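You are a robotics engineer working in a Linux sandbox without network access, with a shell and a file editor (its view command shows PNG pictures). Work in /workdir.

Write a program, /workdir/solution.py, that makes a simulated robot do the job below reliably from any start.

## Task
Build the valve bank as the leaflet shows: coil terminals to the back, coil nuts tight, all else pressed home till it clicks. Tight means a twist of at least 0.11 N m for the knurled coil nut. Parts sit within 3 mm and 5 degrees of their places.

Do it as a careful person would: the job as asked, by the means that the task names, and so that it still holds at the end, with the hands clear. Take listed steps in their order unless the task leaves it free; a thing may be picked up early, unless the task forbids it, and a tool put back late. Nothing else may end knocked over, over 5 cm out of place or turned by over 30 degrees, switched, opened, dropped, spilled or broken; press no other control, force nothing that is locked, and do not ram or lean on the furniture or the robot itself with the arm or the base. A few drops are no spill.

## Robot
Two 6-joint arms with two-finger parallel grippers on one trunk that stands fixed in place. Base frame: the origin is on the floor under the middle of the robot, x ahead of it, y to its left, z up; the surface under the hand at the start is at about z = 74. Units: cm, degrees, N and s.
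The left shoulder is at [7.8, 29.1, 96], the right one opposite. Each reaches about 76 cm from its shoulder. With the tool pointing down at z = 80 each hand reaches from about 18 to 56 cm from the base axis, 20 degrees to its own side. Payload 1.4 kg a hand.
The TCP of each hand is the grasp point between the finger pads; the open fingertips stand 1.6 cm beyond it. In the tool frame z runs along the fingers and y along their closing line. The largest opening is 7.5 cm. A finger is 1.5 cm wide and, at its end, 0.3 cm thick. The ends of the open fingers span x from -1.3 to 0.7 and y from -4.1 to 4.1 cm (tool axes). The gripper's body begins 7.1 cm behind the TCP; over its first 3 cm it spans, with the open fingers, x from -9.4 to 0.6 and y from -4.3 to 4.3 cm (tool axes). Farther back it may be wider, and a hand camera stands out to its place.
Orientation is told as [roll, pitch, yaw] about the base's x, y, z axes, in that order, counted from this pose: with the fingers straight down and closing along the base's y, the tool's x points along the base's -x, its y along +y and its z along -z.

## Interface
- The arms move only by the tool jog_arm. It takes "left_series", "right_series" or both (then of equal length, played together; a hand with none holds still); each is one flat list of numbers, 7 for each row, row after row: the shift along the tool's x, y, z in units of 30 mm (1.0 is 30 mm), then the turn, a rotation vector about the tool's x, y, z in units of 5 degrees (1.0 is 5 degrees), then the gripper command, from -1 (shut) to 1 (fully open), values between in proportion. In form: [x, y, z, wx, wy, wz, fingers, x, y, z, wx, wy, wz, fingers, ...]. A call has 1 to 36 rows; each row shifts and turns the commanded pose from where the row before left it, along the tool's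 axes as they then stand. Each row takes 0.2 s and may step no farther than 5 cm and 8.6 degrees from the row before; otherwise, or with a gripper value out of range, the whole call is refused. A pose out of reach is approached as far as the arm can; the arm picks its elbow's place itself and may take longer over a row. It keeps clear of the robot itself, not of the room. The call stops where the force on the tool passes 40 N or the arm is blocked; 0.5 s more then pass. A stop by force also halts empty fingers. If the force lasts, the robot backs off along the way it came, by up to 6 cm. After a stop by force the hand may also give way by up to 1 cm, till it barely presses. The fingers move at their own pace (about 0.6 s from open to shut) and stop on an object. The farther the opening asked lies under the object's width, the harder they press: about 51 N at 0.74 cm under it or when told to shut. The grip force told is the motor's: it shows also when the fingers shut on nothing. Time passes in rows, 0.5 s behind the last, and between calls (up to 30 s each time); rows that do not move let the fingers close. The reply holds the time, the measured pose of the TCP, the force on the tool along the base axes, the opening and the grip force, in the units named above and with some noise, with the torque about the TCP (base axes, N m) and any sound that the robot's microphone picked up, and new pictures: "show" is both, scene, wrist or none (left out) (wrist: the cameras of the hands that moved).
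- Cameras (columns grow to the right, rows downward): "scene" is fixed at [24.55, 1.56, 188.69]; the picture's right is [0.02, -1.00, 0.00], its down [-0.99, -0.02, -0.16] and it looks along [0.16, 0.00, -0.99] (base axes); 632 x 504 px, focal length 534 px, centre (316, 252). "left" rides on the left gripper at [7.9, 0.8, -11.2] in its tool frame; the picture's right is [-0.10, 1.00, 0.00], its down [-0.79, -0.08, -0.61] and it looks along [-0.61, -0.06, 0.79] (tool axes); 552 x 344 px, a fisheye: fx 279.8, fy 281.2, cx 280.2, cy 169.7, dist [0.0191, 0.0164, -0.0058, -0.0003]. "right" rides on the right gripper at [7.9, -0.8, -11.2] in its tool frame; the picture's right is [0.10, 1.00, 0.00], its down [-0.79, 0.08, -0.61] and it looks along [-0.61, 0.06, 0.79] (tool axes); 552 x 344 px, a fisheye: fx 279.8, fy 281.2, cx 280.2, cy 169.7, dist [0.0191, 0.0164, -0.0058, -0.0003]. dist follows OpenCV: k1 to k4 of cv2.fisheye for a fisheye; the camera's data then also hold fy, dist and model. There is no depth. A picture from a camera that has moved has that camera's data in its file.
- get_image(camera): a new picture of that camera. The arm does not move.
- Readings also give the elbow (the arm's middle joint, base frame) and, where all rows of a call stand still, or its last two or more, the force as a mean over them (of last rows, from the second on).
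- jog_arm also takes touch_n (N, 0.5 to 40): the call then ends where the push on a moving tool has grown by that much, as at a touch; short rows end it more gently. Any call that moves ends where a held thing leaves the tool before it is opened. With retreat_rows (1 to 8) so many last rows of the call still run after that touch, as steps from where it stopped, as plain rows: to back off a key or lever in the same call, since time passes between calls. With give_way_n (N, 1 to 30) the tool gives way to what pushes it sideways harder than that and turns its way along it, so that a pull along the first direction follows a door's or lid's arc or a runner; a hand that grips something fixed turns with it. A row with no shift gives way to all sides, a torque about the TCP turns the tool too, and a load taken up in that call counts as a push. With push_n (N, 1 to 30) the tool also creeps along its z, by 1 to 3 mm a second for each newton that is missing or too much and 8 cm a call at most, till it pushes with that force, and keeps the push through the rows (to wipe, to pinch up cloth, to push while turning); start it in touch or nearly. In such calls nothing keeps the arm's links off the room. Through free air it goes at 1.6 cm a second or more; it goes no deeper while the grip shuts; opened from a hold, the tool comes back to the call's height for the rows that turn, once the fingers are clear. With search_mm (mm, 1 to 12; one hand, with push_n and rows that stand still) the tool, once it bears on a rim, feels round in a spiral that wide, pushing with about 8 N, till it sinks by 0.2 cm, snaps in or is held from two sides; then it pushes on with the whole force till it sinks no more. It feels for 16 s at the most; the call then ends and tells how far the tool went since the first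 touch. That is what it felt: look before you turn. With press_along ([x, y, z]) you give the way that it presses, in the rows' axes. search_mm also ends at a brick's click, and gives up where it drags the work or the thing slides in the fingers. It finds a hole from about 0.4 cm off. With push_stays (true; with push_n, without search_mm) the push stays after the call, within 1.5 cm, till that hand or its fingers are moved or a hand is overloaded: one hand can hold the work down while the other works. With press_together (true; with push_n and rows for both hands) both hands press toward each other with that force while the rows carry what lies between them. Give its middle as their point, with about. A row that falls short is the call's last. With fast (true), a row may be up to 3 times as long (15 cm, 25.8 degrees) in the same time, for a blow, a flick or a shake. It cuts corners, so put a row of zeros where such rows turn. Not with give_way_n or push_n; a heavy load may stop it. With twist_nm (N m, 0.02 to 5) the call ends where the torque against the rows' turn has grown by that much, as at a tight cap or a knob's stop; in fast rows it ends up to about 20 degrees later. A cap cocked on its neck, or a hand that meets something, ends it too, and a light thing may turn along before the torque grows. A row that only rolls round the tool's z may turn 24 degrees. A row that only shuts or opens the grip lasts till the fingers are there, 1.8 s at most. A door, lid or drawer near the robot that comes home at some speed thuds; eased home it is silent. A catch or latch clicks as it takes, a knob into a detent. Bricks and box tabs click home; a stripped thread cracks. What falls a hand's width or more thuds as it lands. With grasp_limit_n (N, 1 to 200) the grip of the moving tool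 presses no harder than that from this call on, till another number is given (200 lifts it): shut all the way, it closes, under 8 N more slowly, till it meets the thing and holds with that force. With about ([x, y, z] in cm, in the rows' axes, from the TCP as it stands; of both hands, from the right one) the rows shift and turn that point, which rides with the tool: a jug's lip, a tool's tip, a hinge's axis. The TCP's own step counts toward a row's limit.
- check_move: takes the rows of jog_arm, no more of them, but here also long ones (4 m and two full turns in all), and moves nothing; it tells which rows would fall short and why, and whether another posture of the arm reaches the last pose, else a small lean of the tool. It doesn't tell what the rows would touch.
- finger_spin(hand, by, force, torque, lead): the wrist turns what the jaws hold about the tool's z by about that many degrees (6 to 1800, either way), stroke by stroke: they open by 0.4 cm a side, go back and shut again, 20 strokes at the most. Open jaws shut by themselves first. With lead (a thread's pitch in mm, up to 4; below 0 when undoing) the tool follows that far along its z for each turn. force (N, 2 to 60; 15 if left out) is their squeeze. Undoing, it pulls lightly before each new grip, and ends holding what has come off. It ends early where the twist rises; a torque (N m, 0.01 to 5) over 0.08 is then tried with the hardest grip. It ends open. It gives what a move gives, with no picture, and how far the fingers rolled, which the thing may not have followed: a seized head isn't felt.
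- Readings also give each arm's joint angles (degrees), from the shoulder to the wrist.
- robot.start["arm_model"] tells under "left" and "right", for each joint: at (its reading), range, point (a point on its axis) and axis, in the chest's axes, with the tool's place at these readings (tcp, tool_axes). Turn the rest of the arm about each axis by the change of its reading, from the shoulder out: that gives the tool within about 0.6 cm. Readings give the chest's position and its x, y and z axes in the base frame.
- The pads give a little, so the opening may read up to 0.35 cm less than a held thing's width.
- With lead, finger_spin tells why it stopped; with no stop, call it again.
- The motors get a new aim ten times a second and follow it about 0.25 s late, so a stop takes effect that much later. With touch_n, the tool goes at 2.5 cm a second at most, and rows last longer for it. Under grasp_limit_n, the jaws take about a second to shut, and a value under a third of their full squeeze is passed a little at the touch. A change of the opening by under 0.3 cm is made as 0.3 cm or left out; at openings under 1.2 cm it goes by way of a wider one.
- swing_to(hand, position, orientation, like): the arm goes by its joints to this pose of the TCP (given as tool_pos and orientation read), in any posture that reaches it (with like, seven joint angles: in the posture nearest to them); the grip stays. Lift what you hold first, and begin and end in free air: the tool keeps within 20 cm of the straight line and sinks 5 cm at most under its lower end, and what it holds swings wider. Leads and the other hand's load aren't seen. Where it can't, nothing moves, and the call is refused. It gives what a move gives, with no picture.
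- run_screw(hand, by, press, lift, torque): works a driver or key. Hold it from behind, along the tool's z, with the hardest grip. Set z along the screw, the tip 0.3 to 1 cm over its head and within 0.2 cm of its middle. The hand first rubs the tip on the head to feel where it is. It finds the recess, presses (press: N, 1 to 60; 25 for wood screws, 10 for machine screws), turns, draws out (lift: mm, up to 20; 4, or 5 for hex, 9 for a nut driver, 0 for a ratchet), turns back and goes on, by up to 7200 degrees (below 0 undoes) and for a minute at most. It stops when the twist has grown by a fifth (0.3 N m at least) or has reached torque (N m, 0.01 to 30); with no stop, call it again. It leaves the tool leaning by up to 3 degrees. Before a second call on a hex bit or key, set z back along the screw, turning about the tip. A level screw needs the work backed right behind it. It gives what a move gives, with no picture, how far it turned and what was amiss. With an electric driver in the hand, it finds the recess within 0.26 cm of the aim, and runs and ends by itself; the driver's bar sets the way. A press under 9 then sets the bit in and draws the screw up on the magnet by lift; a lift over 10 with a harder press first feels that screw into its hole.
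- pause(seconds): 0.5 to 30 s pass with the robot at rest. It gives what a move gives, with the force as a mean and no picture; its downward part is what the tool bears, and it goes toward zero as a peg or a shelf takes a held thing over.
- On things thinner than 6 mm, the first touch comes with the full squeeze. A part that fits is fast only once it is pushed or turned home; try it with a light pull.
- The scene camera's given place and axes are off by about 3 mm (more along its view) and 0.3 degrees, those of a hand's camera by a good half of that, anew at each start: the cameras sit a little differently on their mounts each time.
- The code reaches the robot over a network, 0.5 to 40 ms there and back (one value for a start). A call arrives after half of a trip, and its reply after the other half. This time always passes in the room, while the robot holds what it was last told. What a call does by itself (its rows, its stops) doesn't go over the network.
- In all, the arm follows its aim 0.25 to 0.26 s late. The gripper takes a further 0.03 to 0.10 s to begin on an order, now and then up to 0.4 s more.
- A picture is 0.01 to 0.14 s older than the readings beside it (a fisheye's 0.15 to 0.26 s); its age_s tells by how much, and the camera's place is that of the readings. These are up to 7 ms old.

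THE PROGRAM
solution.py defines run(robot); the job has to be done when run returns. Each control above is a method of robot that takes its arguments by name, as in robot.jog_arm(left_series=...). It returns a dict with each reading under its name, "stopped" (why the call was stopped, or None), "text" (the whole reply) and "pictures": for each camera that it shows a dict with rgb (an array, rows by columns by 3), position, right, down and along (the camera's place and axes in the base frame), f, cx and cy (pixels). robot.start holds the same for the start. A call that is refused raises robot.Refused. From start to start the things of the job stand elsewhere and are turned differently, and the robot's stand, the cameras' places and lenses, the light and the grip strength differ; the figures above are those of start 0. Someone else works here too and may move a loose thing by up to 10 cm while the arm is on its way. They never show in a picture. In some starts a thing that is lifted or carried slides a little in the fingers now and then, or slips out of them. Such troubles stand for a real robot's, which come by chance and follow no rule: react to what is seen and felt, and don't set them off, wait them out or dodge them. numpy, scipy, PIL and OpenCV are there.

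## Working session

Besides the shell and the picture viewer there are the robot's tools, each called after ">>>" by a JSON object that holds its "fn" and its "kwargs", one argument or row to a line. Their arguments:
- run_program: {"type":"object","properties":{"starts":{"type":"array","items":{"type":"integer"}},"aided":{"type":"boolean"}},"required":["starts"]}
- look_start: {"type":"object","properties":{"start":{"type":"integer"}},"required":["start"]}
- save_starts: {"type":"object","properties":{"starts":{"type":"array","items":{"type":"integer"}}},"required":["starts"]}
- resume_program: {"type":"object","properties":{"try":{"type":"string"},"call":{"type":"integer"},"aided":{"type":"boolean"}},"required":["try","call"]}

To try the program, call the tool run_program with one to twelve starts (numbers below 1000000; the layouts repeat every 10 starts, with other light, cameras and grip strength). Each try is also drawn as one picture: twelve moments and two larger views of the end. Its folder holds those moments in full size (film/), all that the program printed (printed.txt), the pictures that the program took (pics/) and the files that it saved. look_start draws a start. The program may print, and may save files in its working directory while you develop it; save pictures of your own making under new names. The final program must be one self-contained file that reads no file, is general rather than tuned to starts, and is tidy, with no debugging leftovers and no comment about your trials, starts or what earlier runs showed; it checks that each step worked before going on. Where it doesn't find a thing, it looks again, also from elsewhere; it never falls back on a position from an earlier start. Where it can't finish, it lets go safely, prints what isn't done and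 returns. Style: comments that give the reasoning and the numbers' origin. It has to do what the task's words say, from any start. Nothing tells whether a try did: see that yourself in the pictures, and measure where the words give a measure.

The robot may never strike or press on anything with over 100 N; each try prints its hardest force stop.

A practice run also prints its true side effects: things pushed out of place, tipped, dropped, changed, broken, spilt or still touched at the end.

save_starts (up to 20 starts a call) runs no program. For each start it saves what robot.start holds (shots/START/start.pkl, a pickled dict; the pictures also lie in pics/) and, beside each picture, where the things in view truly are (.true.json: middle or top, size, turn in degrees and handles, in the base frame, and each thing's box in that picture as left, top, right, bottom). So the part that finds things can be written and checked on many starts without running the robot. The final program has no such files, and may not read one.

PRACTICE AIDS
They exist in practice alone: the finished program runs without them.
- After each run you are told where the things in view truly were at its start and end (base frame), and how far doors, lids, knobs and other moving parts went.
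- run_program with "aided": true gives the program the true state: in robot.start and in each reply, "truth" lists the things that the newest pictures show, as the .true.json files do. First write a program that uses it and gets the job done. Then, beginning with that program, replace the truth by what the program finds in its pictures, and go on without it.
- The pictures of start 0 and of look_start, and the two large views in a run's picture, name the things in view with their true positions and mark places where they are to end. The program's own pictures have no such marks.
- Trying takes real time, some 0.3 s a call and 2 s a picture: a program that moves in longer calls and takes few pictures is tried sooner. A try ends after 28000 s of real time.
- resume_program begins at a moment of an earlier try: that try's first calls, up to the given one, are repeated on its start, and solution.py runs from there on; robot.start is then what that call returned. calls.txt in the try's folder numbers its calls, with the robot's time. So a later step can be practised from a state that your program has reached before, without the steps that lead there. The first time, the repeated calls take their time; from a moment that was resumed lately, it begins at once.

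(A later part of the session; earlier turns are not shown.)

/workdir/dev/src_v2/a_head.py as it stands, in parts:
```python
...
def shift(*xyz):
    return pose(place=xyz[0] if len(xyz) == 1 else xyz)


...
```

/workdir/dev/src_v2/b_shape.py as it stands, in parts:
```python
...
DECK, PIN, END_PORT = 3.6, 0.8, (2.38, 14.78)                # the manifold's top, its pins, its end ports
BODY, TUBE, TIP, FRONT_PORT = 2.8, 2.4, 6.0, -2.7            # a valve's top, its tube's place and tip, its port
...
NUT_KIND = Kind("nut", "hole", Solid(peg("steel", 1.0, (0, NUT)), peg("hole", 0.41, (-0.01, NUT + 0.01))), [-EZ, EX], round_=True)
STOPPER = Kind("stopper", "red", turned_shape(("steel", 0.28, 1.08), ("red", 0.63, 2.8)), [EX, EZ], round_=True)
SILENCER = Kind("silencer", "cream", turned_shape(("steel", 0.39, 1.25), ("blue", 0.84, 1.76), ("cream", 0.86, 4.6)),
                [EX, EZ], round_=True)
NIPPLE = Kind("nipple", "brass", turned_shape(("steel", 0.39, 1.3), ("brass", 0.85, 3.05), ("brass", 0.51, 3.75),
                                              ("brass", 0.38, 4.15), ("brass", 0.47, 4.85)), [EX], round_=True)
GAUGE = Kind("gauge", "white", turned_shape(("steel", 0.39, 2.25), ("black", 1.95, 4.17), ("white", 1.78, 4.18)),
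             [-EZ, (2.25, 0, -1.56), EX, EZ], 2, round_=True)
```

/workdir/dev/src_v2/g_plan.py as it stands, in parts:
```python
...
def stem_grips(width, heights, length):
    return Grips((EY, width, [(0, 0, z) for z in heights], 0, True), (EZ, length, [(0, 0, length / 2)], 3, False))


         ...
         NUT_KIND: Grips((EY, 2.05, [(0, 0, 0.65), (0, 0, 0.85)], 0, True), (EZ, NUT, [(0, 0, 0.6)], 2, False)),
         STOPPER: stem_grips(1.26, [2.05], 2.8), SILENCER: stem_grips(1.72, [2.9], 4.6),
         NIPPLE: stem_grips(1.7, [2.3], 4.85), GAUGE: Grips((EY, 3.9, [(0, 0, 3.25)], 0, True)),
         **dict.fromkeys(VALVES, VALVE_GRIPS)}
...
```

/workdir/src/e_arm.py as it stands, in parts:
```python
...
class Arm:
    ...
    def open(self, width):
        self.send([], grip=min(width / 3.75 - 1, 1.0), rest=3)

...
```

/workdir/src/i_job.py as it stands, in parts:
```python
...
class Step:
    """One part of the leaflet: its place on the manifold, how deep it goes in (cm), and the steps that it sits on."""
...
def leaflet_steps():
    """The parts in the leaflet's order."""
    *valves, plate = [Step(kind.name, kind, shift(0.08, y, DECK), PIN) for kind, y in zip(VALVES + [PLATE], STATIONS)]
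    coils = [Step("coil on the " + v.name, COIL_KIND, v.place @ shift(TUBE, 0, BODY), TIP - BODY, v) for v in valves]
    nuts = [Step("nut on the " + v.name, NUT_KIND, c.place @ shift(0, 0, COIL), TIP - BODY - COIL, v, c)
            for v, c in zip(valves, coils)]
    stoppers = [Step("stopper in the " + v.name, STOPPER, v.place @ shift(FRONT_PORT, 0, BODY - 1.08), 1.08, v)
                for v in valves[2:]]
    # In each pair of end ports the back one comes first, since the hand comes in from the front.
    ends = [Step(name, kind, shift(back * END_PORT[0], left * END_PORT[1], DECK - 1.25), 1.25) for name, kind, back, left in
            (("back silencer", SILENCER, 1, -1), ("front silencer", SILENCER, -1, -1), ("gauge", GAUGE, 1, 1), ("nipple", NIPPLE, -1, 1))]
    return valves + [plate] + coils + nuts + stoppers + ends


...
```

```bash
cd /workdir; cat src/c_see.py
```

```text
# ---------------------------------------------------------------- pictures

class Picture:
    """A picture and its camera (pinhole or fisheye)."""

    def __init__(self, data, camera=None):
        self.rgb = data["rgb"]
        axes = Rotation.from_matrix(np.column_stack([data["right"], data["down"], data["along"]]))
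        self.pose = pose(axes.as_matrix(), data["position"]) if camera is None else camera
        self.focal = np.array([data["f"], data.get("fy", data["f"])])
        self.centre = np.array([data["cx"], data["cy"]]) - 0.5
        self.bend = np.array(data["dist"]) if data.get("model") == "fisheye" else None
        self.blurred = {}

    def stretch(self, angle):
        return 1 + angle ** 2 * np.polyval(self.bend[::-1], angle ** 2)

    def pixels(self, points):
        """Pixels of points in the camera's frame."""
        if self.bend is None:
            return points[..., :2] / points[..., 2:] * self.focal + self.centre
        angle = np.arctan2(norm(points[..., :2]), points[..., 2])[..., None]
        return unit(points[..., :2]) * angle * self.stretch(angle) * self.focal + self.centre

    def project(self, points):
        return self.pixels(carry(inverse(self.pose), points))

    def rays(self, pixels):
        """Directions of pixels in the camera's frame."""
        flat = (np.asarray(pixels, float) - self.centre) / self.focal
        if self.bend is None:
            return unit(np.concatenate([flat, np.ones_like(flat[..., :1])], axis=-1))
        angle = radius = norm(flat)[..., None]
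        for _ in range(4):
            angle = radius / self.stretch(angle)
        return np.concatenate([unit(flat) * np.sin(angle), np.cos(angle)], axis=-1)

    def on_level(self, pixels, z):
        way = self.rays(pixels) @ self.pose[:3, :3].T
        return self.pose[:3, 3] + way * (z - self.pose[2, 3]) / way[..., 2:]

    def smooth(self, sigma):
        if sigma not in self.blurred:
            self.blurred[sigma] = cv2.GaussianBlur(self.rgb.astype(np.float32), (0, 0), sigma)
        return self.blurred[sigma]


def sample(image, pixels):
    """Interpolated values of an image at an array of pixels."""
    flat = pixels.reshape(-1, 2).astype(np.float32)
    grid = np.resize(flat, (len(flat) // 512 + 1, 512, 2))
    out = cv2.remap(image, grid[..., 0], grid[..., 1], cv2.INTER_LINEAR, borderMode=cv2.BORDER_REPLICATE)
    return out.reshape((-1,) + image.shape[2:])[:len(flat)].reshape(pixels.shape[:-1] + image.shape[2:])



class Edges:
    """The visible edges of some things in a picture: points, pixels, normals and expected changes of colour."""

    def __init__(self, picture, things, others, spacing):
        eye, points, ways = picture.pose[:3, 3], [], []
        for solid, place in things:
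            local = carry(inverse(place), eye)
            p, w = solid.outline(local, spacing * norm(solid.points - local).min() / picture.focal[0])
            points.append(carry(place, p))
            ways.append(w @ place[:3, :3].T)
        points, ways, scene = np.vstack(points), np.vstack(ways), things + others
        pixels = picture.project(points)
        keep = ((pixels > 4) & (pixels < np.array(picture.rgb.shape[1::-1]) - 5)).all(axis=1)
        keep[keep] = trace(scene, eye, unit(points[keep] - eye))[0] > norm(points[keep] - eye) - 0.06
        points, pixels = points[keep], pixels[keep]
        normals = unit((picture.project(points + 0.01 * ways[keep]) - pixels)[:, ::-1] * [-1, 1])
        (far_a, a, face_a), (far_b, b, face_b), (_, before, _), (_, beyond, _) = [
            trace(scene, eye, picture.rays(pixels + k * normals) @ picture.pose[:3, :3].T) for k in (-1.3, 1.3, -4, 4)]
        change = COLOUR[b] - COLOUR[a]
        # Steel mirrors its surroundings and may look lighter or darker than what lies beside it.
        sure = (norm(change) > 0.45) & (((a != PAINT["steel"]) & (b != PAINT["steel"])) | (norm(change) > 1.7))
        crease = (face_a != face_b) | (np.abs(np.minimum(far_a, 999) - np.minimum(far_b, 999)) > 0.5)
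        # An edge right beside something nearer, or a faint one beside a bold one, would be taken for that.
        keep = np.abs(np.minimum(far_a, far_b) - norm(points - eye)) < 0.7
        keep &= sure | (((a != b) | crease) & (before == a) & (beyond == b))
        self.points, self.pixels, self.normals = points[keep], pixels[keep], normals[keep]
        self.sure, self.change = sure[keep], unit(change[keep])

    def response(self, steps):
        """How well colour steps (edges by places by RGB) match what each edge should show."""
        return np.where(self.sure[:, None], np.einsum("esc,ec->es", steps, self.change), 0.7 * norm(steps))

    def measure(self, picture, reach):
        """Pixels along each normal to the best matching edge within reach, and its strength from 0 to 1."""
        along = np.arange(-reach - 1, reach + 1.01, 0.5)
        lines = self.pixels[:, None] + along[:, None] * self.normals[:, None]
        aside = (self.normals[:, ::-1] * [-1, 1])[:, None]
        values = sum(sample(picture.smooth(0.6), lines + k * aside) for k in (-1, 0, 1)) / 3
        r = self.response((values[:, 4:] - values[:, :-4]) / (values.mean(axis=1, keepdims=True) + 25))
        peaks = (r[:, 1:-1] >= r[:, :-2]) & (r[:, 1:-1] > r[:, 2:])
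        merit = peaks * np.sqrt(np.maximum(r[:, 1:-1], 0)) * np.exp(-0.75 * (along[3:-3] / reach) ** 2)
        best, edge = merit.argmax(axis=1) + 1, np.arange(len(r))
        before, top, after = r[edge, best - 1], r[edge, best], r[edge, best + 1]
        offsets = along[best + 2] + 0.25 * (before - after) / np.minimum(before - 2 * top + after, -1e-6)
        strength = np.clip((top - 0.04) / 0.25, 0, 1) * (merit.max(axis=1) > 0)
        return np.where(strength > 0, offsets, 0), strength

    def vote(self, picture, reach):
        """As measure, but for the shift and turn of the whole outline that matches best."""
        logs = np.log(picture.smooth(1.5) + 25)
        slopes = [cv2.Sobel(logs, -1, 1, 0) / 8, cv2.Sobel(logs, -1, 0, 1) / 8]
        grid = np.arange(-reach, reach + 0.1, 2.0)
        shifts = np.stack(np.meshgrid(grid, grid), axis=-1).reshape(-1, 2)
        swirl = (self.pixels - self.pixels.mean(axis=0))[:, ::-1] * [-1, 1]
        best, turns = (-np.inf, None), int(0.07 * norm(swirl).mean() * min(1, reach / 30) / 3)
        for k in range(-turns, turns + 1):
            moves = shifts + (swirl * 3 * k / norm(swirl).mean())[:, None]
            steps = sum(sample(slopes[a], self.pixels[:, None] + moves) * self.normals[:, a, None, None] for a in (0, 1))
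            votes = np.clip(self.response(steps), -0.1, 0.12) * np.where(self.sure, 1, 0.5)[:, None]
            score = votes.mean(axis=0) * (1 - 0.15 * (norm(shifts) / reach) ** 2)
            if score.max() > best[0]:
                best = score.max(), moves[:, score.argmax()]
        return (best[1] * self.normals).sum(axis=1), np.ones(len(self.pixels))


def spread(*sigmas, axes=np.eye(3)):
    """Covariance of a pose that is known to so many cm and degrees along the given axes."""
    frame = np.kron(np.eye(2), axes[:3, :3])
    return frame @ np.diag(np.square(sigmas)) @ frame.T


class Fit:
    """Moves a rigid group of things about a centre until its edges match a picture.

    doubt is the covariance of that motion; reach is how many pixels off the first guess may be.
    Gives the motion, the weight of what was seen, and the share of the edges that matched.
    """

    def __init__(self, picture, things, others, centre, doubt, reach=10, spacing=4, guess=(0, 0, 0)):
        def motion(s):
            return moved(shift(centre), s) @ shift(-centre)

        step, prior, fine = np.r_[guess, 0.0, 0, 0], np.linalg.inv(doubt), [4, 2.5, 2]
        self.motion, self.weight, self.share, self.count = motion(step), np.zeros((6, 6)), 0.0, 0
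        for stage, width in enumerate(([reach, 7] if reach > 20 else [reach] if reach > 4 else []) + fine):
            voting = stage == 0 and reach > 4
            edges = Edges(picture, [(s, self.motion @ p) for s, p in things], others, spacing * (1 + voting * reach / 30))
            if len(edges.points) < 10:
                return
            offsets, strength = (edges.vote if voting else edges.measure)(picture, width)
            points, goal = carry(inverse(self.motion), edges.points), edges.pixels + offsets[:, None] * edges.normals
            for k in range(5):
                misses = np.array([((picture.project(carry(motion(step + d), points)) - goal) * edges.normals).sum(axis=1)
                                   for d in np.vstack([np.zeros(6), 1e-3 * np.eye(6)])])
                miss, slope = misses[0], (misses[1:] - misses[0]).T / 1e-3
                # Neighbouring points err alike, so each counts as if it were good to 1.5 px only.
                trust = strength / 2.25 / (1 + (miss / (99 if voting else max(0.6, width / 2 * 0.7 ** k))) ** 2) ** 2
                self.weight = slope.T @ (slope * trust[:, None])
                damping = np.diag([4, 4, 4, 1, 1, 1.0]) * voting
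                step = step - np.linalg.solve(self.weight + prior + damping, slope.T @ (trust * miss) + prior @ step)
            self.motion = motion(step)
        self.step, self.edges, self.matched = step, edges, strength * (np.abs(miss) < 1)
        self.share, self.count = self.matched.mean(), len(miss)


def lattice(centre, half, pitch):
    """Level grid of points, rows along x, reaching at least half cm each way."""
    steps = np.arange(-int(half / pitch), int(half / pitch) + 1) * pitch
    return np.stack(np.meshgrid(steps, steps, [0.0], indexing="ij"), axis=-1)[:, :, 0] + centre


def tone(logs):
    """Brightness, and two colour differences that shade hardly changes."""
    return logs.mean(axis=-1), np.stack([logs[..., 0] - logs[..., 1], logs[..., 2] - logs[..., 1]], axis=-1)


class Finder:
    """Finds things that rest on the bench by the colours that a picture shows against the known ones."""

    def __init__(self, picture, known, bench):
        self.picture, self.known, self.bench, self.eye = picture, known, bench, picture.pose[:3, 3]
        # The bare bench serves as the grey card for this picture's exposure and colour cast.
        spots = picture.on_level(lattice([picture.centre[0], picture.centre[1], 0], 310, 10)[..., :2], TABLE).reshape(-1, 3)
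        spots = spots[self.in_view(spots) & bench(spots)]
        spots = spots[np.isinf(trace(known, self.eye, unit(spots - self.eye))[0])]
        seen = sample(picture.smooth(1.0), picture.project(spots)) if len(spots) > 20 else [PAINTS["bench"][:3]]
        self.gain = np.float32(PAINTS["bench"][:3] / np.median(seen, axis=0))

    def in_view(self, points):
        pixels = self.picture.project(points)
        return ((pixels > 1) & (pixels < np.array(self.picture.rgb.shape[1::-1]) - 2)).all(axis=-1)

    def evidence(self, points, top):
        """Log odds, for each paint, that a point shows it rather than what is known to lie there."""
        seen = sample(self.picture.smooth(0.5), self.picture.project(points))
        light, hue = tone(np.log(seen * self.gain + 25))
        hue *= np.clip((235 - seen.min(axis=-1, keepdims=True)) / 20, 0, 1)          # burnt-out pixels have no hue
        likely = []
        for (*_, gloss), mean_light, mean_hue in zip(PAINTS.values(), *tone(COLOUR)):
            # Shade and sheen wash a colour out, but hardly shift it sideways.
            way, grain = unit(mean_hue + 1e-4), 0.01 + 2.5 / np.exp(mean_light)
            along, across = np.hypot(grain, 0.26 * norm(mean_hue)), np.hypot(grain, 0.08 * norm(mean_hue))
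            off = hue - mean_hue * np.clip(1 - 1.4 * (light - mean_light), 0.5, 1.05)[..., None]
            far = ((light - mean_light) / gloss) ** 2 + (off @ way / along) ** 2 + (off @ (way[::-1] * [1, -1]) / across) ** 2
            likely.append((1 + far / 6) ** -4.5 / (gloss * along * across) + 2.0)
        likely, rays = np.array(likely, np.float32), unit(points - self.eye)
        far, paint, _ = [a.reshape(light.shape) for a in trace(self.known, self.eye, rays.reshape(-1, 3))]
        # What is known may be a little off its place, or in shade.
        near = ndimage.maximum_filter(paint == np.arange(len(PAINTS))[:, None, None], (1, 3, 3))
        likely[0] = behind = np.maximum((likely * near).max(axis=0), 0.1 * likely.max(axis=0) * np.isfinite(far))
        odds = np.clip(np.log(likely / (0.9 * behind + 0.1 * likely[1:].mean(axis=0))), -3, 4)
        # A nut hardly differs from the bench but for its hole, which is darker than all of the ring round it.
        pitch = norm(points[0, 1] - points[0, 0])
        ring = np.abs(norm(lattice(0, 0.7 + pitch, pitch)) - 0.68) < pitch / 2
        dip = np.clip(ndimage.minimum_filter(light, footprint=ring) - light - 0.05, 0, 0.5)
        odds[PAINT["hole"]] += 30 * dip * ~near[[PAINT["hole"], PAINT["black"], PAINT["grey"]]].any(axis=0)
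        hidden = np.isfinite(far) & (self.eye[2] + np.minimum(far, 999) * rays[..., 2] > top) | near[PAINT["paper"]]
        foot = self.eye + rays * ((TABLE - self.eye[2]) / rays[..., 2:])
        return odds * (self.in_view(points) & ~hidden & self.bench(foot))

    def search(self, kind, around, reach, rests=None, yaws=None, level=TABLE):
        """The best pose within reach of a spot, with its score (log odds times cm²) and that score per cm²."""
        solid, best = kind.solid, (-np.inf, 0.0, None)
        pitch = min(solid.radius ** 0.7 / 7.5, 0.5)
        for k in range(len(kind.rests)) if rests is None else rests:
            rest = kind.rests[k]
            height = carry(rest, solid.points)[:, 2].max()
            centre = np.array([around[0], around[1], level + height / 2])
            tries = np.arange(0, 360, 7.5 if solid.radius > 2.5 else 15) if yaws is None else yaws
            poses = shift(around[0], around[1], level) @ spin(EZ, np.array(tries[:1] if kind.round and abs(rest[2, 2]) > 0.99 else tries, float)) @ rest
            tips = carry(poses, solid.points[::7]) - self.eye
            half = min(np.abs(self.eye + tips * (centre[2] - self.eye[2]) / tips[..., 2:] - centre).max() + 3 * pitch, 3 * solid.radius)
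            rays = unit(lattice(centre, half, pitch) - self.eye)
            size, back = len(rays), inverse(poses)
            far, paints, _ = solid.cast(np.repeat(carry(back, self.eye[None])[:, 0], size ** 2, axis=0),
                                        (rays.reshape(-1, 3) @ poses[:, :3, :3]).reshape(-1, 3))
            inside, paints = np.isfinite(far).reshape(-1, size, size), paints.reshape(-1, size, size)
            paints = np.where(inside, paints, np.where(ndimage.maximum_filter(inside, (1, 5, 5)), 0, -1))
            used = np.unique(paints[paints >= 0])
            odds = self.evidence(lattice(centre, half + reach, pitch), level + 0.8 * height)[used]
            shape, count = (fft.next_fast_len(odds.shape[1]),) * 2, odds.shape[1] - size + 1
            masks = (paints[:, None] == used[:, None, None]).astype(np.float32)
            # Small features (a hole, a label, a tube) tell the most, so they count more than their area.
            masks *= np.where(used > 0, np.clip(inside.sum() / masks.sum(axis=(0, 2, 3)) / 3, 1, 2.5), 1)[:, None, None]
            scores = fft.irfft2((fft.rfft2(odds.astype(np.float32), shape) * fft.rfft2(masks, shape).conj()).sum(axis=1), shape)
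            # An uncommon way of lying has to match clearly better than a common one.
            scores = scores[:, :count, :count] * pitch ** 2 * (1 if k < kind.usual or rests is not None else 0.7)
            yaw, i, j = np.unravel_index(scores.argmax(), scores.shape)
            if scores.max() > best[0]:
                offset = (np.array([i, j]) - (count - 1) / 2) * pitch
                best = scores.max(), scores.max() / max(inside[yaw].sum() * pitch ** 2, 1), shift(*offset, 0) @ poses[yaw]
        return best

    def seeds(self, kind, centre, reach):
        """The spots that are richest in a kind's most telling paint, best first."""
        points = lattice([centre[0], centre[1], TABLE + 1.2], reach, 0.3)
        odds = np.maximum(self.evidence(points, TABLE + 9)[PAINT[kind.paint]], 0)
        # Taking off the wider surroundings keeps patches of glare from ranking high.
        rich = np.subtract(*[ndimage.gaussian_filter(odds, kind.solid.radius * k) for k in (1.2, 4)])
        peaks = np.argwhere((rich == ndimage.maximum_filter(rich, 5)) & (rich > 0.05))
        return [points[i, j] for i, j in sorted(peaks, key=lambda p: -rich[tuple(p)])]
```

```bash
cd /workdir; python3 - <<'E'
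import re
def sub(f,a,b):
    s=open(f).read(); assert s.count(a)==1,(f,a,s.count(a)); open(f,'w').write(s.replace(a,b))
f='src/b_shape.py'
sub(f,'("steel", 0.28, 1.08), ("red", 0.63, 2.8)','("steel", 0.28, 1.02), ("red", 0.64, 2.82)')
sub(f,'("steel", 0.39, 1.25), ("blue", 0.84, 1.76), ("cream", 0.86, 4.6)','("steel", 0.39, 1.4), ("blue", 0.88, 1.9), ("cream", 0.88, 4.96)')
sub(f,'''("steel", 0.39, 1.3), ("brass", 0.85, 3.05), ("brass", 0.51, 3.75),
                                              ("brass", 0.38, 4.15), ("brass", 0.47, 4.85)''','''("steel", 0.39, 1.4), ("brass", 0.87, 3.2), ("brass", 0.52, 3.85),
                                              ("brass", 0.36, 4.28), ("brass", 0.48, 5.02)''')
sub(f,'("steel", 0.39, 2.25), ("black", 1.95, 4.17)','("steel", 0.39, 1.25), ("brass", 0.65, 2.25), ("black", 1.95, 4.17)')
f='src/g_plan.py'
sub(f,'[(0, 0, length / 2)], 3, False)','[(0, 0, length / 2)], 7, False)')
sub(f,'STOPPER: stem_grips(1.26, [2.05], 2.8), SILENCER: stem_grips(1.72, [2.9], 4.6)','STOPPER: stem_grips(1.28, [2.05], 2.82), SILENCER: stem_grips(1.78, [3.1], 5.04)')
sub(f,'NIPPLE: stem_grips(1.7, [2.3], 4.85)','NIPPLE: stem_grips(1.74, [2.45], 5.02)')
f='src/i_job.py'
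sub(f,'''    stoppers = [Step("stopper in the " + v.name, STOPPER, v.place @ shift(FRONT_PORT, 0, BODY - 1.08), 1.08, v)
                for v in valves[2:]]
''','''
    def plug(name, kind, port, *hosts):
        stem = kind.solid.pegs[0, 4]
        return Step(name, kind, port @ shift(0, 0, -stem), stem, *hosts)

    stoppers = [plug("stopper in the " + v.name, STOPPER, v.place @ shift(FRONT_PORT, 0, BODY), v) for v in valves[2:]]
''')
sub(f,'''[Step(name, kind, shift(back * END_PORT[0], left * END_PORT[1], DECK - 1.25), 1.25) for''','''[plug(name, kind, shift(back * END_PORT[0], left * END_PORT[1], DECK)) for''')
E
cat dev/p1.py dev/lib.py; ls runs | tail -12; ls *.pkl dev/*.pkl 2>/dev/null | head -30; sed -n 1,200p runs/015_start6/log.txt | grep -v "poise\|pulse\|obs \|held " | cut -c1-150 | sed -n 1,75p
```

```text
from lib import *
import time
G=load(); G['log']=lambda *a:None; globals().update(G)
np.set_printoptions(precision=1,suppress=True,linewidth=200)
K={k.name:k for k in VALVES+[PLATE,NIPPLE,GAUGE,COIL_KIND,NUT_KIND,STOPPER,SILENCER,MANIFOLD,RACK,LEAFLET,PLATFORM]}
def desc(t): return f"L{np.degrees(np.arcsin(-t[2,0])):.0f}y{np.degrees(np.arctan2(-t[0,1],t[1,1])):.0f}"
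def setup(n):
    R=Fake(n); arms=[Hand(R,s) for s in ('left','right')]
    B=Bench.__new__(Bench); T=[Thing(K[a],m) for a,m in pickle.load(open(f'/workdir/dev/lay{n}.pkl','rb'))]
    B.manifold=T[0]; B.fixed=[t for t in T if t.kind in (MANIFOLD,RACK,LEAFLET)]+[Thing(PLATFORM,np.eye(4))]; B.loose=[t for t in T if t.kind in GRIPS]; B.built=[]
    steps=leaflet_steps()
    for s in steps: s.locate(B.manifold.pose)
    for a in arms: a.bench=B
    return arms,B,steps
if __name__=='__main__':
  for n in map(int,sys.argv[1:]):
    t0=time.time(); arms,B,steps=setup(n)
    print('== layout',n); moves=0
    for st in steps:
        kind=st.kind; th=min([t for t in B.loose if t.kind is kind],key=lambda t:norm(t.middle-st.seat[:3,3])); s=f"{kind.name[:6]} ({th.middle[0]:.0f},{th.middle[1]:.0f})"
        P=Plan(B,arms,th,st); P.total=0
        for k in range(5):
            c=P.choose()
            if c is None: s+=f' NO PLAN r={min(norm(th.middle[:2]-a.base[:2]) for a in arms):.1f} fin={P.finish.min():.1f}'; break
            pk,b,home=c; a,g=pk.arm[b],pk.grip[b]; moves+=1
            s+=f" | {'LR'[a]} w{P.grips.widths[g]:.1f} {desc(pk.tool[b])}{'S' if pk.skewed[b] else ''} ${pk.price[b]:.0f}+{P.grips.prices[g]:.0f}"
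            if home: s+=f" home ${P.finish[a,g]:.0f}"; break
            e=P.stops.best(a,g,P.onward); th.pose=P.stops.places[P.stops.place[e]]; s+=f" >({th.middle[0]:.0f},{th.middle[1]:.0f}) {desc(P.stops.tool[e])} ${P.stops.price[e]:.0f}"
        B.loose.remove(th); th.pose=st.seat; B.built.append(th); st.thing=th
        if kind is NUT_KIND: s+=' strokes '+' '.join(f"{p:.0f} {desc(t)} {a}" for p,t,a in [h.stroke_pose(st) for h in arms])
        else: s+=' tap '+' '.join(f"{p:.0f} {desc(t)}" for p,t in [h.tap_pose(st) for h in arms])
        if os.environ.get('V') or 'NO' in s or k>=2 or P.total>22 : print(s)
    print('moves',moves,round(time.time()-t0))
import pickle,sys,os,glob
def load(*names):
    g={}
    for n in names or sorted(glob.glob('/workdir/src/*.py')): exec(compile(open(n if '/' in n else f'/workdir/src/{n}.py').read(),n,'exec'),g)
    return g
class Fake:
    def __init__(s,n=0): s.start=pickle.load(open(f'/workdir/shots/{n}/start.pkl','rb'))
014_start1
014_start2
015_start0
015_start3
015_start5
015_start6
016_start0
016_start5
016_start6
017_start0
018_start0
018_start6
dev/cal003.pkl
dev/cal003b.pkl
dev/lay0.pkl
dev/lay0b.pkl
dev/lay1.pkl
dev/lay1b.pkl
dev/lay2.pkl
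dev/lay2b.pkl
dev/lay3.pkl
dev/lay3b.pkl
dev/lay4.pkl
dev/lay4b.pkl
dev/lay5.pkl
dev/lay5b.pkl
dev/lay6.pkl
dev/lay6b.pkl
dev/lay7.pkl
dev/lay7b.pkl
dev/lay8.pkl
dev/lay8b.pkl
dev/lay9.pkl
dev/lay9b.pkl
dev/mans.pkl
dev/masks.pkl
dev/md.pkl
dev/md2.pkl
dev/paints.pkl
    look 0 survey
   found rack [ 54.78 -49.68  75.  ] 3.13 0
   found blue valve [38.06  1.92 77.  ] 2.39 0
   found green valve [41.47 28.28 75.1 ] 2.07 1
   found yellow valve [63.56 -3.86 75.1 ] 2.43 1
   found orange valve [42.97 16.21 77.  ] 2.7 0
   found gauge [ 34.42 -41.88  76.09] 2.41 0
   found plate [60.36 29.64 74.89] 1.18 0
   found coil [66.71 22.62 75.27] 3.22 0
   found coil [65.81  6.08 75.27] 3.66 0
   found coil [56.81 22.92 75.27] 2.82 0
   found coil [49.01  7.36 75.27] 2.88 0
   found silencer [ 45.39 -45.3   74.86] 2.01 0
   found silencer [ 62.24 -32.4   74.86] 1.9 0
   found nipple [ 61.98 -17.58  74.85] 2.21 0
   found nut [ 37.98 -29.58  74.61] 2.93 0
   found nut [ 34.38 -48.78  74.61] 2.98 0
   found nut [ 37.98 -24.18  74.61] 2.48 0
   found nut [ 38.28 -14.73  74.61] 2.42 0
   found stopper [ 39.97 -40.75  74.63] 2.33 0
   found stopper [ 63.67 -54.83  74.63] 2.12 0
== early yellow valve [63.55 -3.96 75.1 ] inf
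   pick yellow valve R [63.55 -3.96 75.1 ] lean 30.0 yaw 18.36 w 2.8 $ 4.56 49.28 False False
    look 1  42.9
    look 2  48.8
    look 3  57.2
    look 4 pick yellow valve 63.7
      find yellow valve 0.2 [-0.41  0.   -0.  ] 2
SNAG clearing the way the part is not where it was
    look 5 survey
   found rack [ 54.78 -49.68  75.  ] 3.13 0
   found blue valve [38.06  1.92 77.  ] 2.4 0
   found green valve [41.47 28.28 75.1 ] 2.06 1
   found yellow valve [59.06 -5.36 75.1 ] 2.55 1
   found orange valve [42.97 16.21 77.  ] 2.69 0
   found gauge [ 34.42 -41.88  76.09] 2.4 0
   found plate [60.36 29.64 74.89] 1.14 0
   found coil [66.71 22.62 75.27] 3.18 0
   found coil [65.81  6.08 75.27] 3.59 0
   found coil [56.81 22.92 75.27] 2.79 0
   found coil [49.01  7.36 75.27] 2.85 0
   found silencer [ 45.39 -45.3   74.86] 2.01 0
   found silencer [ 62.24 -32.4   74.86] 1.91 0
   found nipple [ 61.98 -17.58  74.85] 2.19 0
   found nut [ 37.98 -29.58  74.61] 2.88 0
   found nut [ 34.38 -48.78  74.61] 2.9 0
   found nut [ 37.98 -24.18  74.61] 2.41 0
   found nut [ 38.28 -14.73  74.61] 2.34 0
   found stopper [ 39.97 -40.75  74.63] 2.31 0
   found stopper [ 63.67 -54.83  74.63] 2.11 0
===== blue valve 6.3 76.2 77
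   pick blue valve R [37.97  2.04 77.  ] lean 10.0 yaw -16.7 w 2.2 $ 0.0 0.4 True False
    look 6 pick blue valve 102.1
      find blue valve 2.69 [ 0.  0. -0.] 0
   pick blue valve R [38.    1.92 77.  ] lean 10.0 yaw -15.99 w 2.2 $ 0.0 0.4 True False
    look 7 pick blue valve 105.4
      touch False 0.69 0.82
    grasp blue valve width 2.18 2.2 60.3 [ 0.02 -0.19 -0.13 -0.06  0.14 -0.23]
    look 8 pick blue valve 112.5
    look 9 insert blue valve 118.9
    look 10 insert blue valve 121.7
    look 11 insert blue valve 123.9
    entry 2 [ 0.15  0.11  0.63  0.51 -0.61 -0.02]
      press 4 [49.24 -7.34 78.06] [2.4, 0.5, 4.8] 2.18  
      press 8 [49.22 -7.22 78.03] [1.0, 1.2, 8.8] 2.18  
      press 12 [49.21 -7.24 77.87] [-2.0, -0.2, 13.0] 2.18  
      press 16 [49.28 -7.17 77.81] [1.9, 2.0, 18.3] 2.18  
   !! ['heard: snap']
      press 20 [49.19 -7.15 77.42] [1.5, 0.8, 21.3] 2.18 heard: snap 
    pressed blue valve True [ 0.11  0.23 -0.08  0.32 -0.2  -0.28]
    look 12 check blue valve 136.3
      fitted blue valve 0.0 0.88 588 [ 0.04 -0.03 -0.07  0.08  0.33 -0.02]
    off blue valve [ 0.04 -0.03 -0.07  0.08  0.33 -0.02] [([48.5, -7.4, 80.6], -90.0, 0)]
===== green valve 6.3 136.3 104
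   pick green valve L [41.37 28.09 75.1 ] lean 40.0 yaw 74.77 w 0.78 $ 1.0 22.73 False False
```

```bash
cd /workdir/dev; (python3 p1.py 0 1 2 3 4 > /tmp/a.txt 2>&1 &  python3 p1.py 5 6 7 8 9 > /tmp/b.txt 2>&1; wait); cat /tmp/a.txt /tmp/b.txt | cut -c1-200
```

```text
Traceback (most recent call last):
  File "/workdir/dev/p1.py", line 17, in <module>
    t0=time.time(); arms,B,steps=setup(n)
                                 ~~~~~^^^
  File "/workdir/dev/p1.py", line 8, in setup
    R=Fake(n); arms=[Hand(R,s) for s in ('left','right')]
                     ~~~~^^^^^
  File "/workdir/src/h_hand.py", line 33, in __init__
    super().__init__(robot, side)
    ~~~~~~~~~~~~~~~~^^^^^^^^^^^^^
  File "/workdir/src/e_arm.py", line 44, in __init__
    self.note(robot.start)
    ~~~~~~~~~^^^^^^^^^^^^^
  File "/workdir/src/e_arm.py", line 161, in note
    if extra(reply) and self.q is not None: log('   !!',extra(reply)) #DEBUG
       ^^^^^
NameError: name 'extra' is not defined
Traceback (most recent call last):
  File "/workdir/dev/p1.py", line 17, in <module>
    t0=time.time(); arms,B,steps=setup(n)
                                 ~~~~~^^^
  File "/workdir/dev/p1.py", line 8, in setup
    R=Fake(n); arms=[Hand(R,s) for s in ('left','right')]
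                     ~~~~^^^^^
  File "/workdir/src/h_hand.py", line 33, in __init__
    super().__init__(robot, side)
    ~~~~~~~~~~~~~~~~^^^^^^^^^^^^^
  File "/workdir/src/e_arm.py", line 44, in __init__
    self.note(robot.start)
    ~~~~~~~~~^^^^^^^^^^^^^
  File "/workdir/src/e_arm.py", line 161, in note
    if extra(reply) and self.q is not None: log('   !!',extra(reply)) #DEBUG
       ^^^^^
NameError: name 'extra' is not defined
```

```bash
cd /workdir/dev; sed -i "s/^    g={}/    g={'extra':lambda r:[]}/" lib.py; (python3 p1.py 0 1 2 3 4 > /tmp/a.txt 2>&1 &  python3 p1.py 5 6 7 8 9 > /tmp/b.txt 2>&1; wait); cat /tmp/a.txt /tmp/b.txt | cut -c1-200
```

```text
== layout 0
yellow (62,2) | R w2.8 L39y78S $6+2 >(33,0) L40y-30 $1 | L w0.8 L-30y-120 $2+1 >(33,0) L60y30 $4 | L w2.2 L20y-60 $0+0 home $0 tap 1 L25y-90 1 L20y90
orange (72,32) | L w2.8 L50y-16 $7+1 >(33,7) L50y30 $5 | R w0.8 L-30y-60 $2+2 >(33,14) L60y90 $3 | R w2.2 L20y-0 $0+0 home $0 tap 2 L35y-0 1 L10y90
moves 29 57
== layout 1
yellow (66,15) | L w2.8 L29y-71S $5+2 >(36,12) L30y-0 $0 | L w0.8 L-30y90 $2+1 >(36,5) L60y-0 $3 | L w2.2 L30y-90 $0+0 home $1 tap 1 L30y-30 1 L30y-0
plate (67,-3) NO PLAN r=66.6 fin=0.1 tap 1 L40y-45 0 L15y15
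nut (67,-9) NO PLAN r=64.7 fin=1.7 strokes 10 L50y30 120.0 13 L50y90 105.0
moves 24 53
== layout 2
stoppe (59,-27) NO PLAN r=52.6 fin=0.0 tap 0 L25y-45 0 L10y-0
moves 27 54
== layout 3
green  (61,52) | L w0.8 L30y-5 $1+2 >(38,43) L30y90 $0 | L w0.8 L-30y90 $2+1 >(38,43) L60y75 $4 | L w2.2 L20y-15 $0+0 home $0 tap 2 L35y-0 2 L35y-0
yellow (33,-9) | R w2.8 L-0y130 $0+0 >(33,-7) L-0y15 $0 | R w0.8 L-30y105 $2+1 >(33,0) L60y90 $3 | R w2.2 L20y-0 $0+0 home $0 tap 2 L35y-0 2 L35y-0
moves 29 51
== layout 4
green  (33,33) | L w2.8 L0y-96 $0+0 >(36,30) L0y-15 $0 | L w0.8 L-30y-105 $2+1 >(43,30) L60y45 $3 | L w2.2 L20y-45 $0+0 home $0 tap 2 L35y-0 2 L35y-0
silenc (62,-4) NO PLAN r=61.4 fin=0.0 tap 2 L50y-60 0 L10y-0
moves 26 52
== layout 5
orange (34,34) | L w2.8 L0y-97 $0+0 >(36,36) L0y-0 $0 | L w0.8 L-30y-90 $2+1 >(28,2) L60y-120 $4 | R w2.2 L20y150 $0+0 home $0 tap 2 L35y-45 1 L30y-0
moves 26 55
== layout 6
moves 28 50
== layout 7
orange (75,25) NO PLAN r=69.5 fin=0.0 tap 6 L50y-45 2 L35y-0
coil (60,-5) NO PLAN r=59.3 fin=1.1 tap 2 L35y-60 1 L15y75
stoppe (69,-57) NO PLAN r=68.7 fin=0.0 tap 2 L50y-60 0 L10y-0
moves 22 54
== layout 8
green  (46,34) | L w2.8 L-0y70 $0+0 >(43,40) L0y-0 $0 | L w0.8 L-30y-90 $2+1 >(30,6) L60y-120 $4 | R w2.2 L20y150 $0+0 home $0 tap 2 L35y-45 1 L30y-0
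orange (29,29) | L w2.8 L-0y69 $0+0 >(32,16) L-0y-135 $0 | R w0.8 L-30y-45 $2+1 >(32,16) L60y120 $4 | R w2.2 L20y30 $0+0 home $0 tap 3 L50y-45 2 L35y-0
plate (68,7) NO PLAN r=66.6 fin=0.1 tap inf L-20y-0 0 L10y-0
nut (70,-56) NO PLAN r=69.3 fin=1.0 strokes 19 L50y-15 60.0 6 L10y90 165.0
moves 29 64
== layout 9
orange (33,28) | L w2.8 L-0y-60 $0+0 >(32,14) L0y45 $0 | R w0.8 L-30y-45 $2+1 >(32,14) L60y120 $4 | R w2.2 L20y30 $0+0 home $0 tap 4 L50y-30 2 L35y-0
plate (72,26) NO PLAN r=66.6 fin=0.1 tap inf L-20y-0 0 L10y-0
moves 29 51
```

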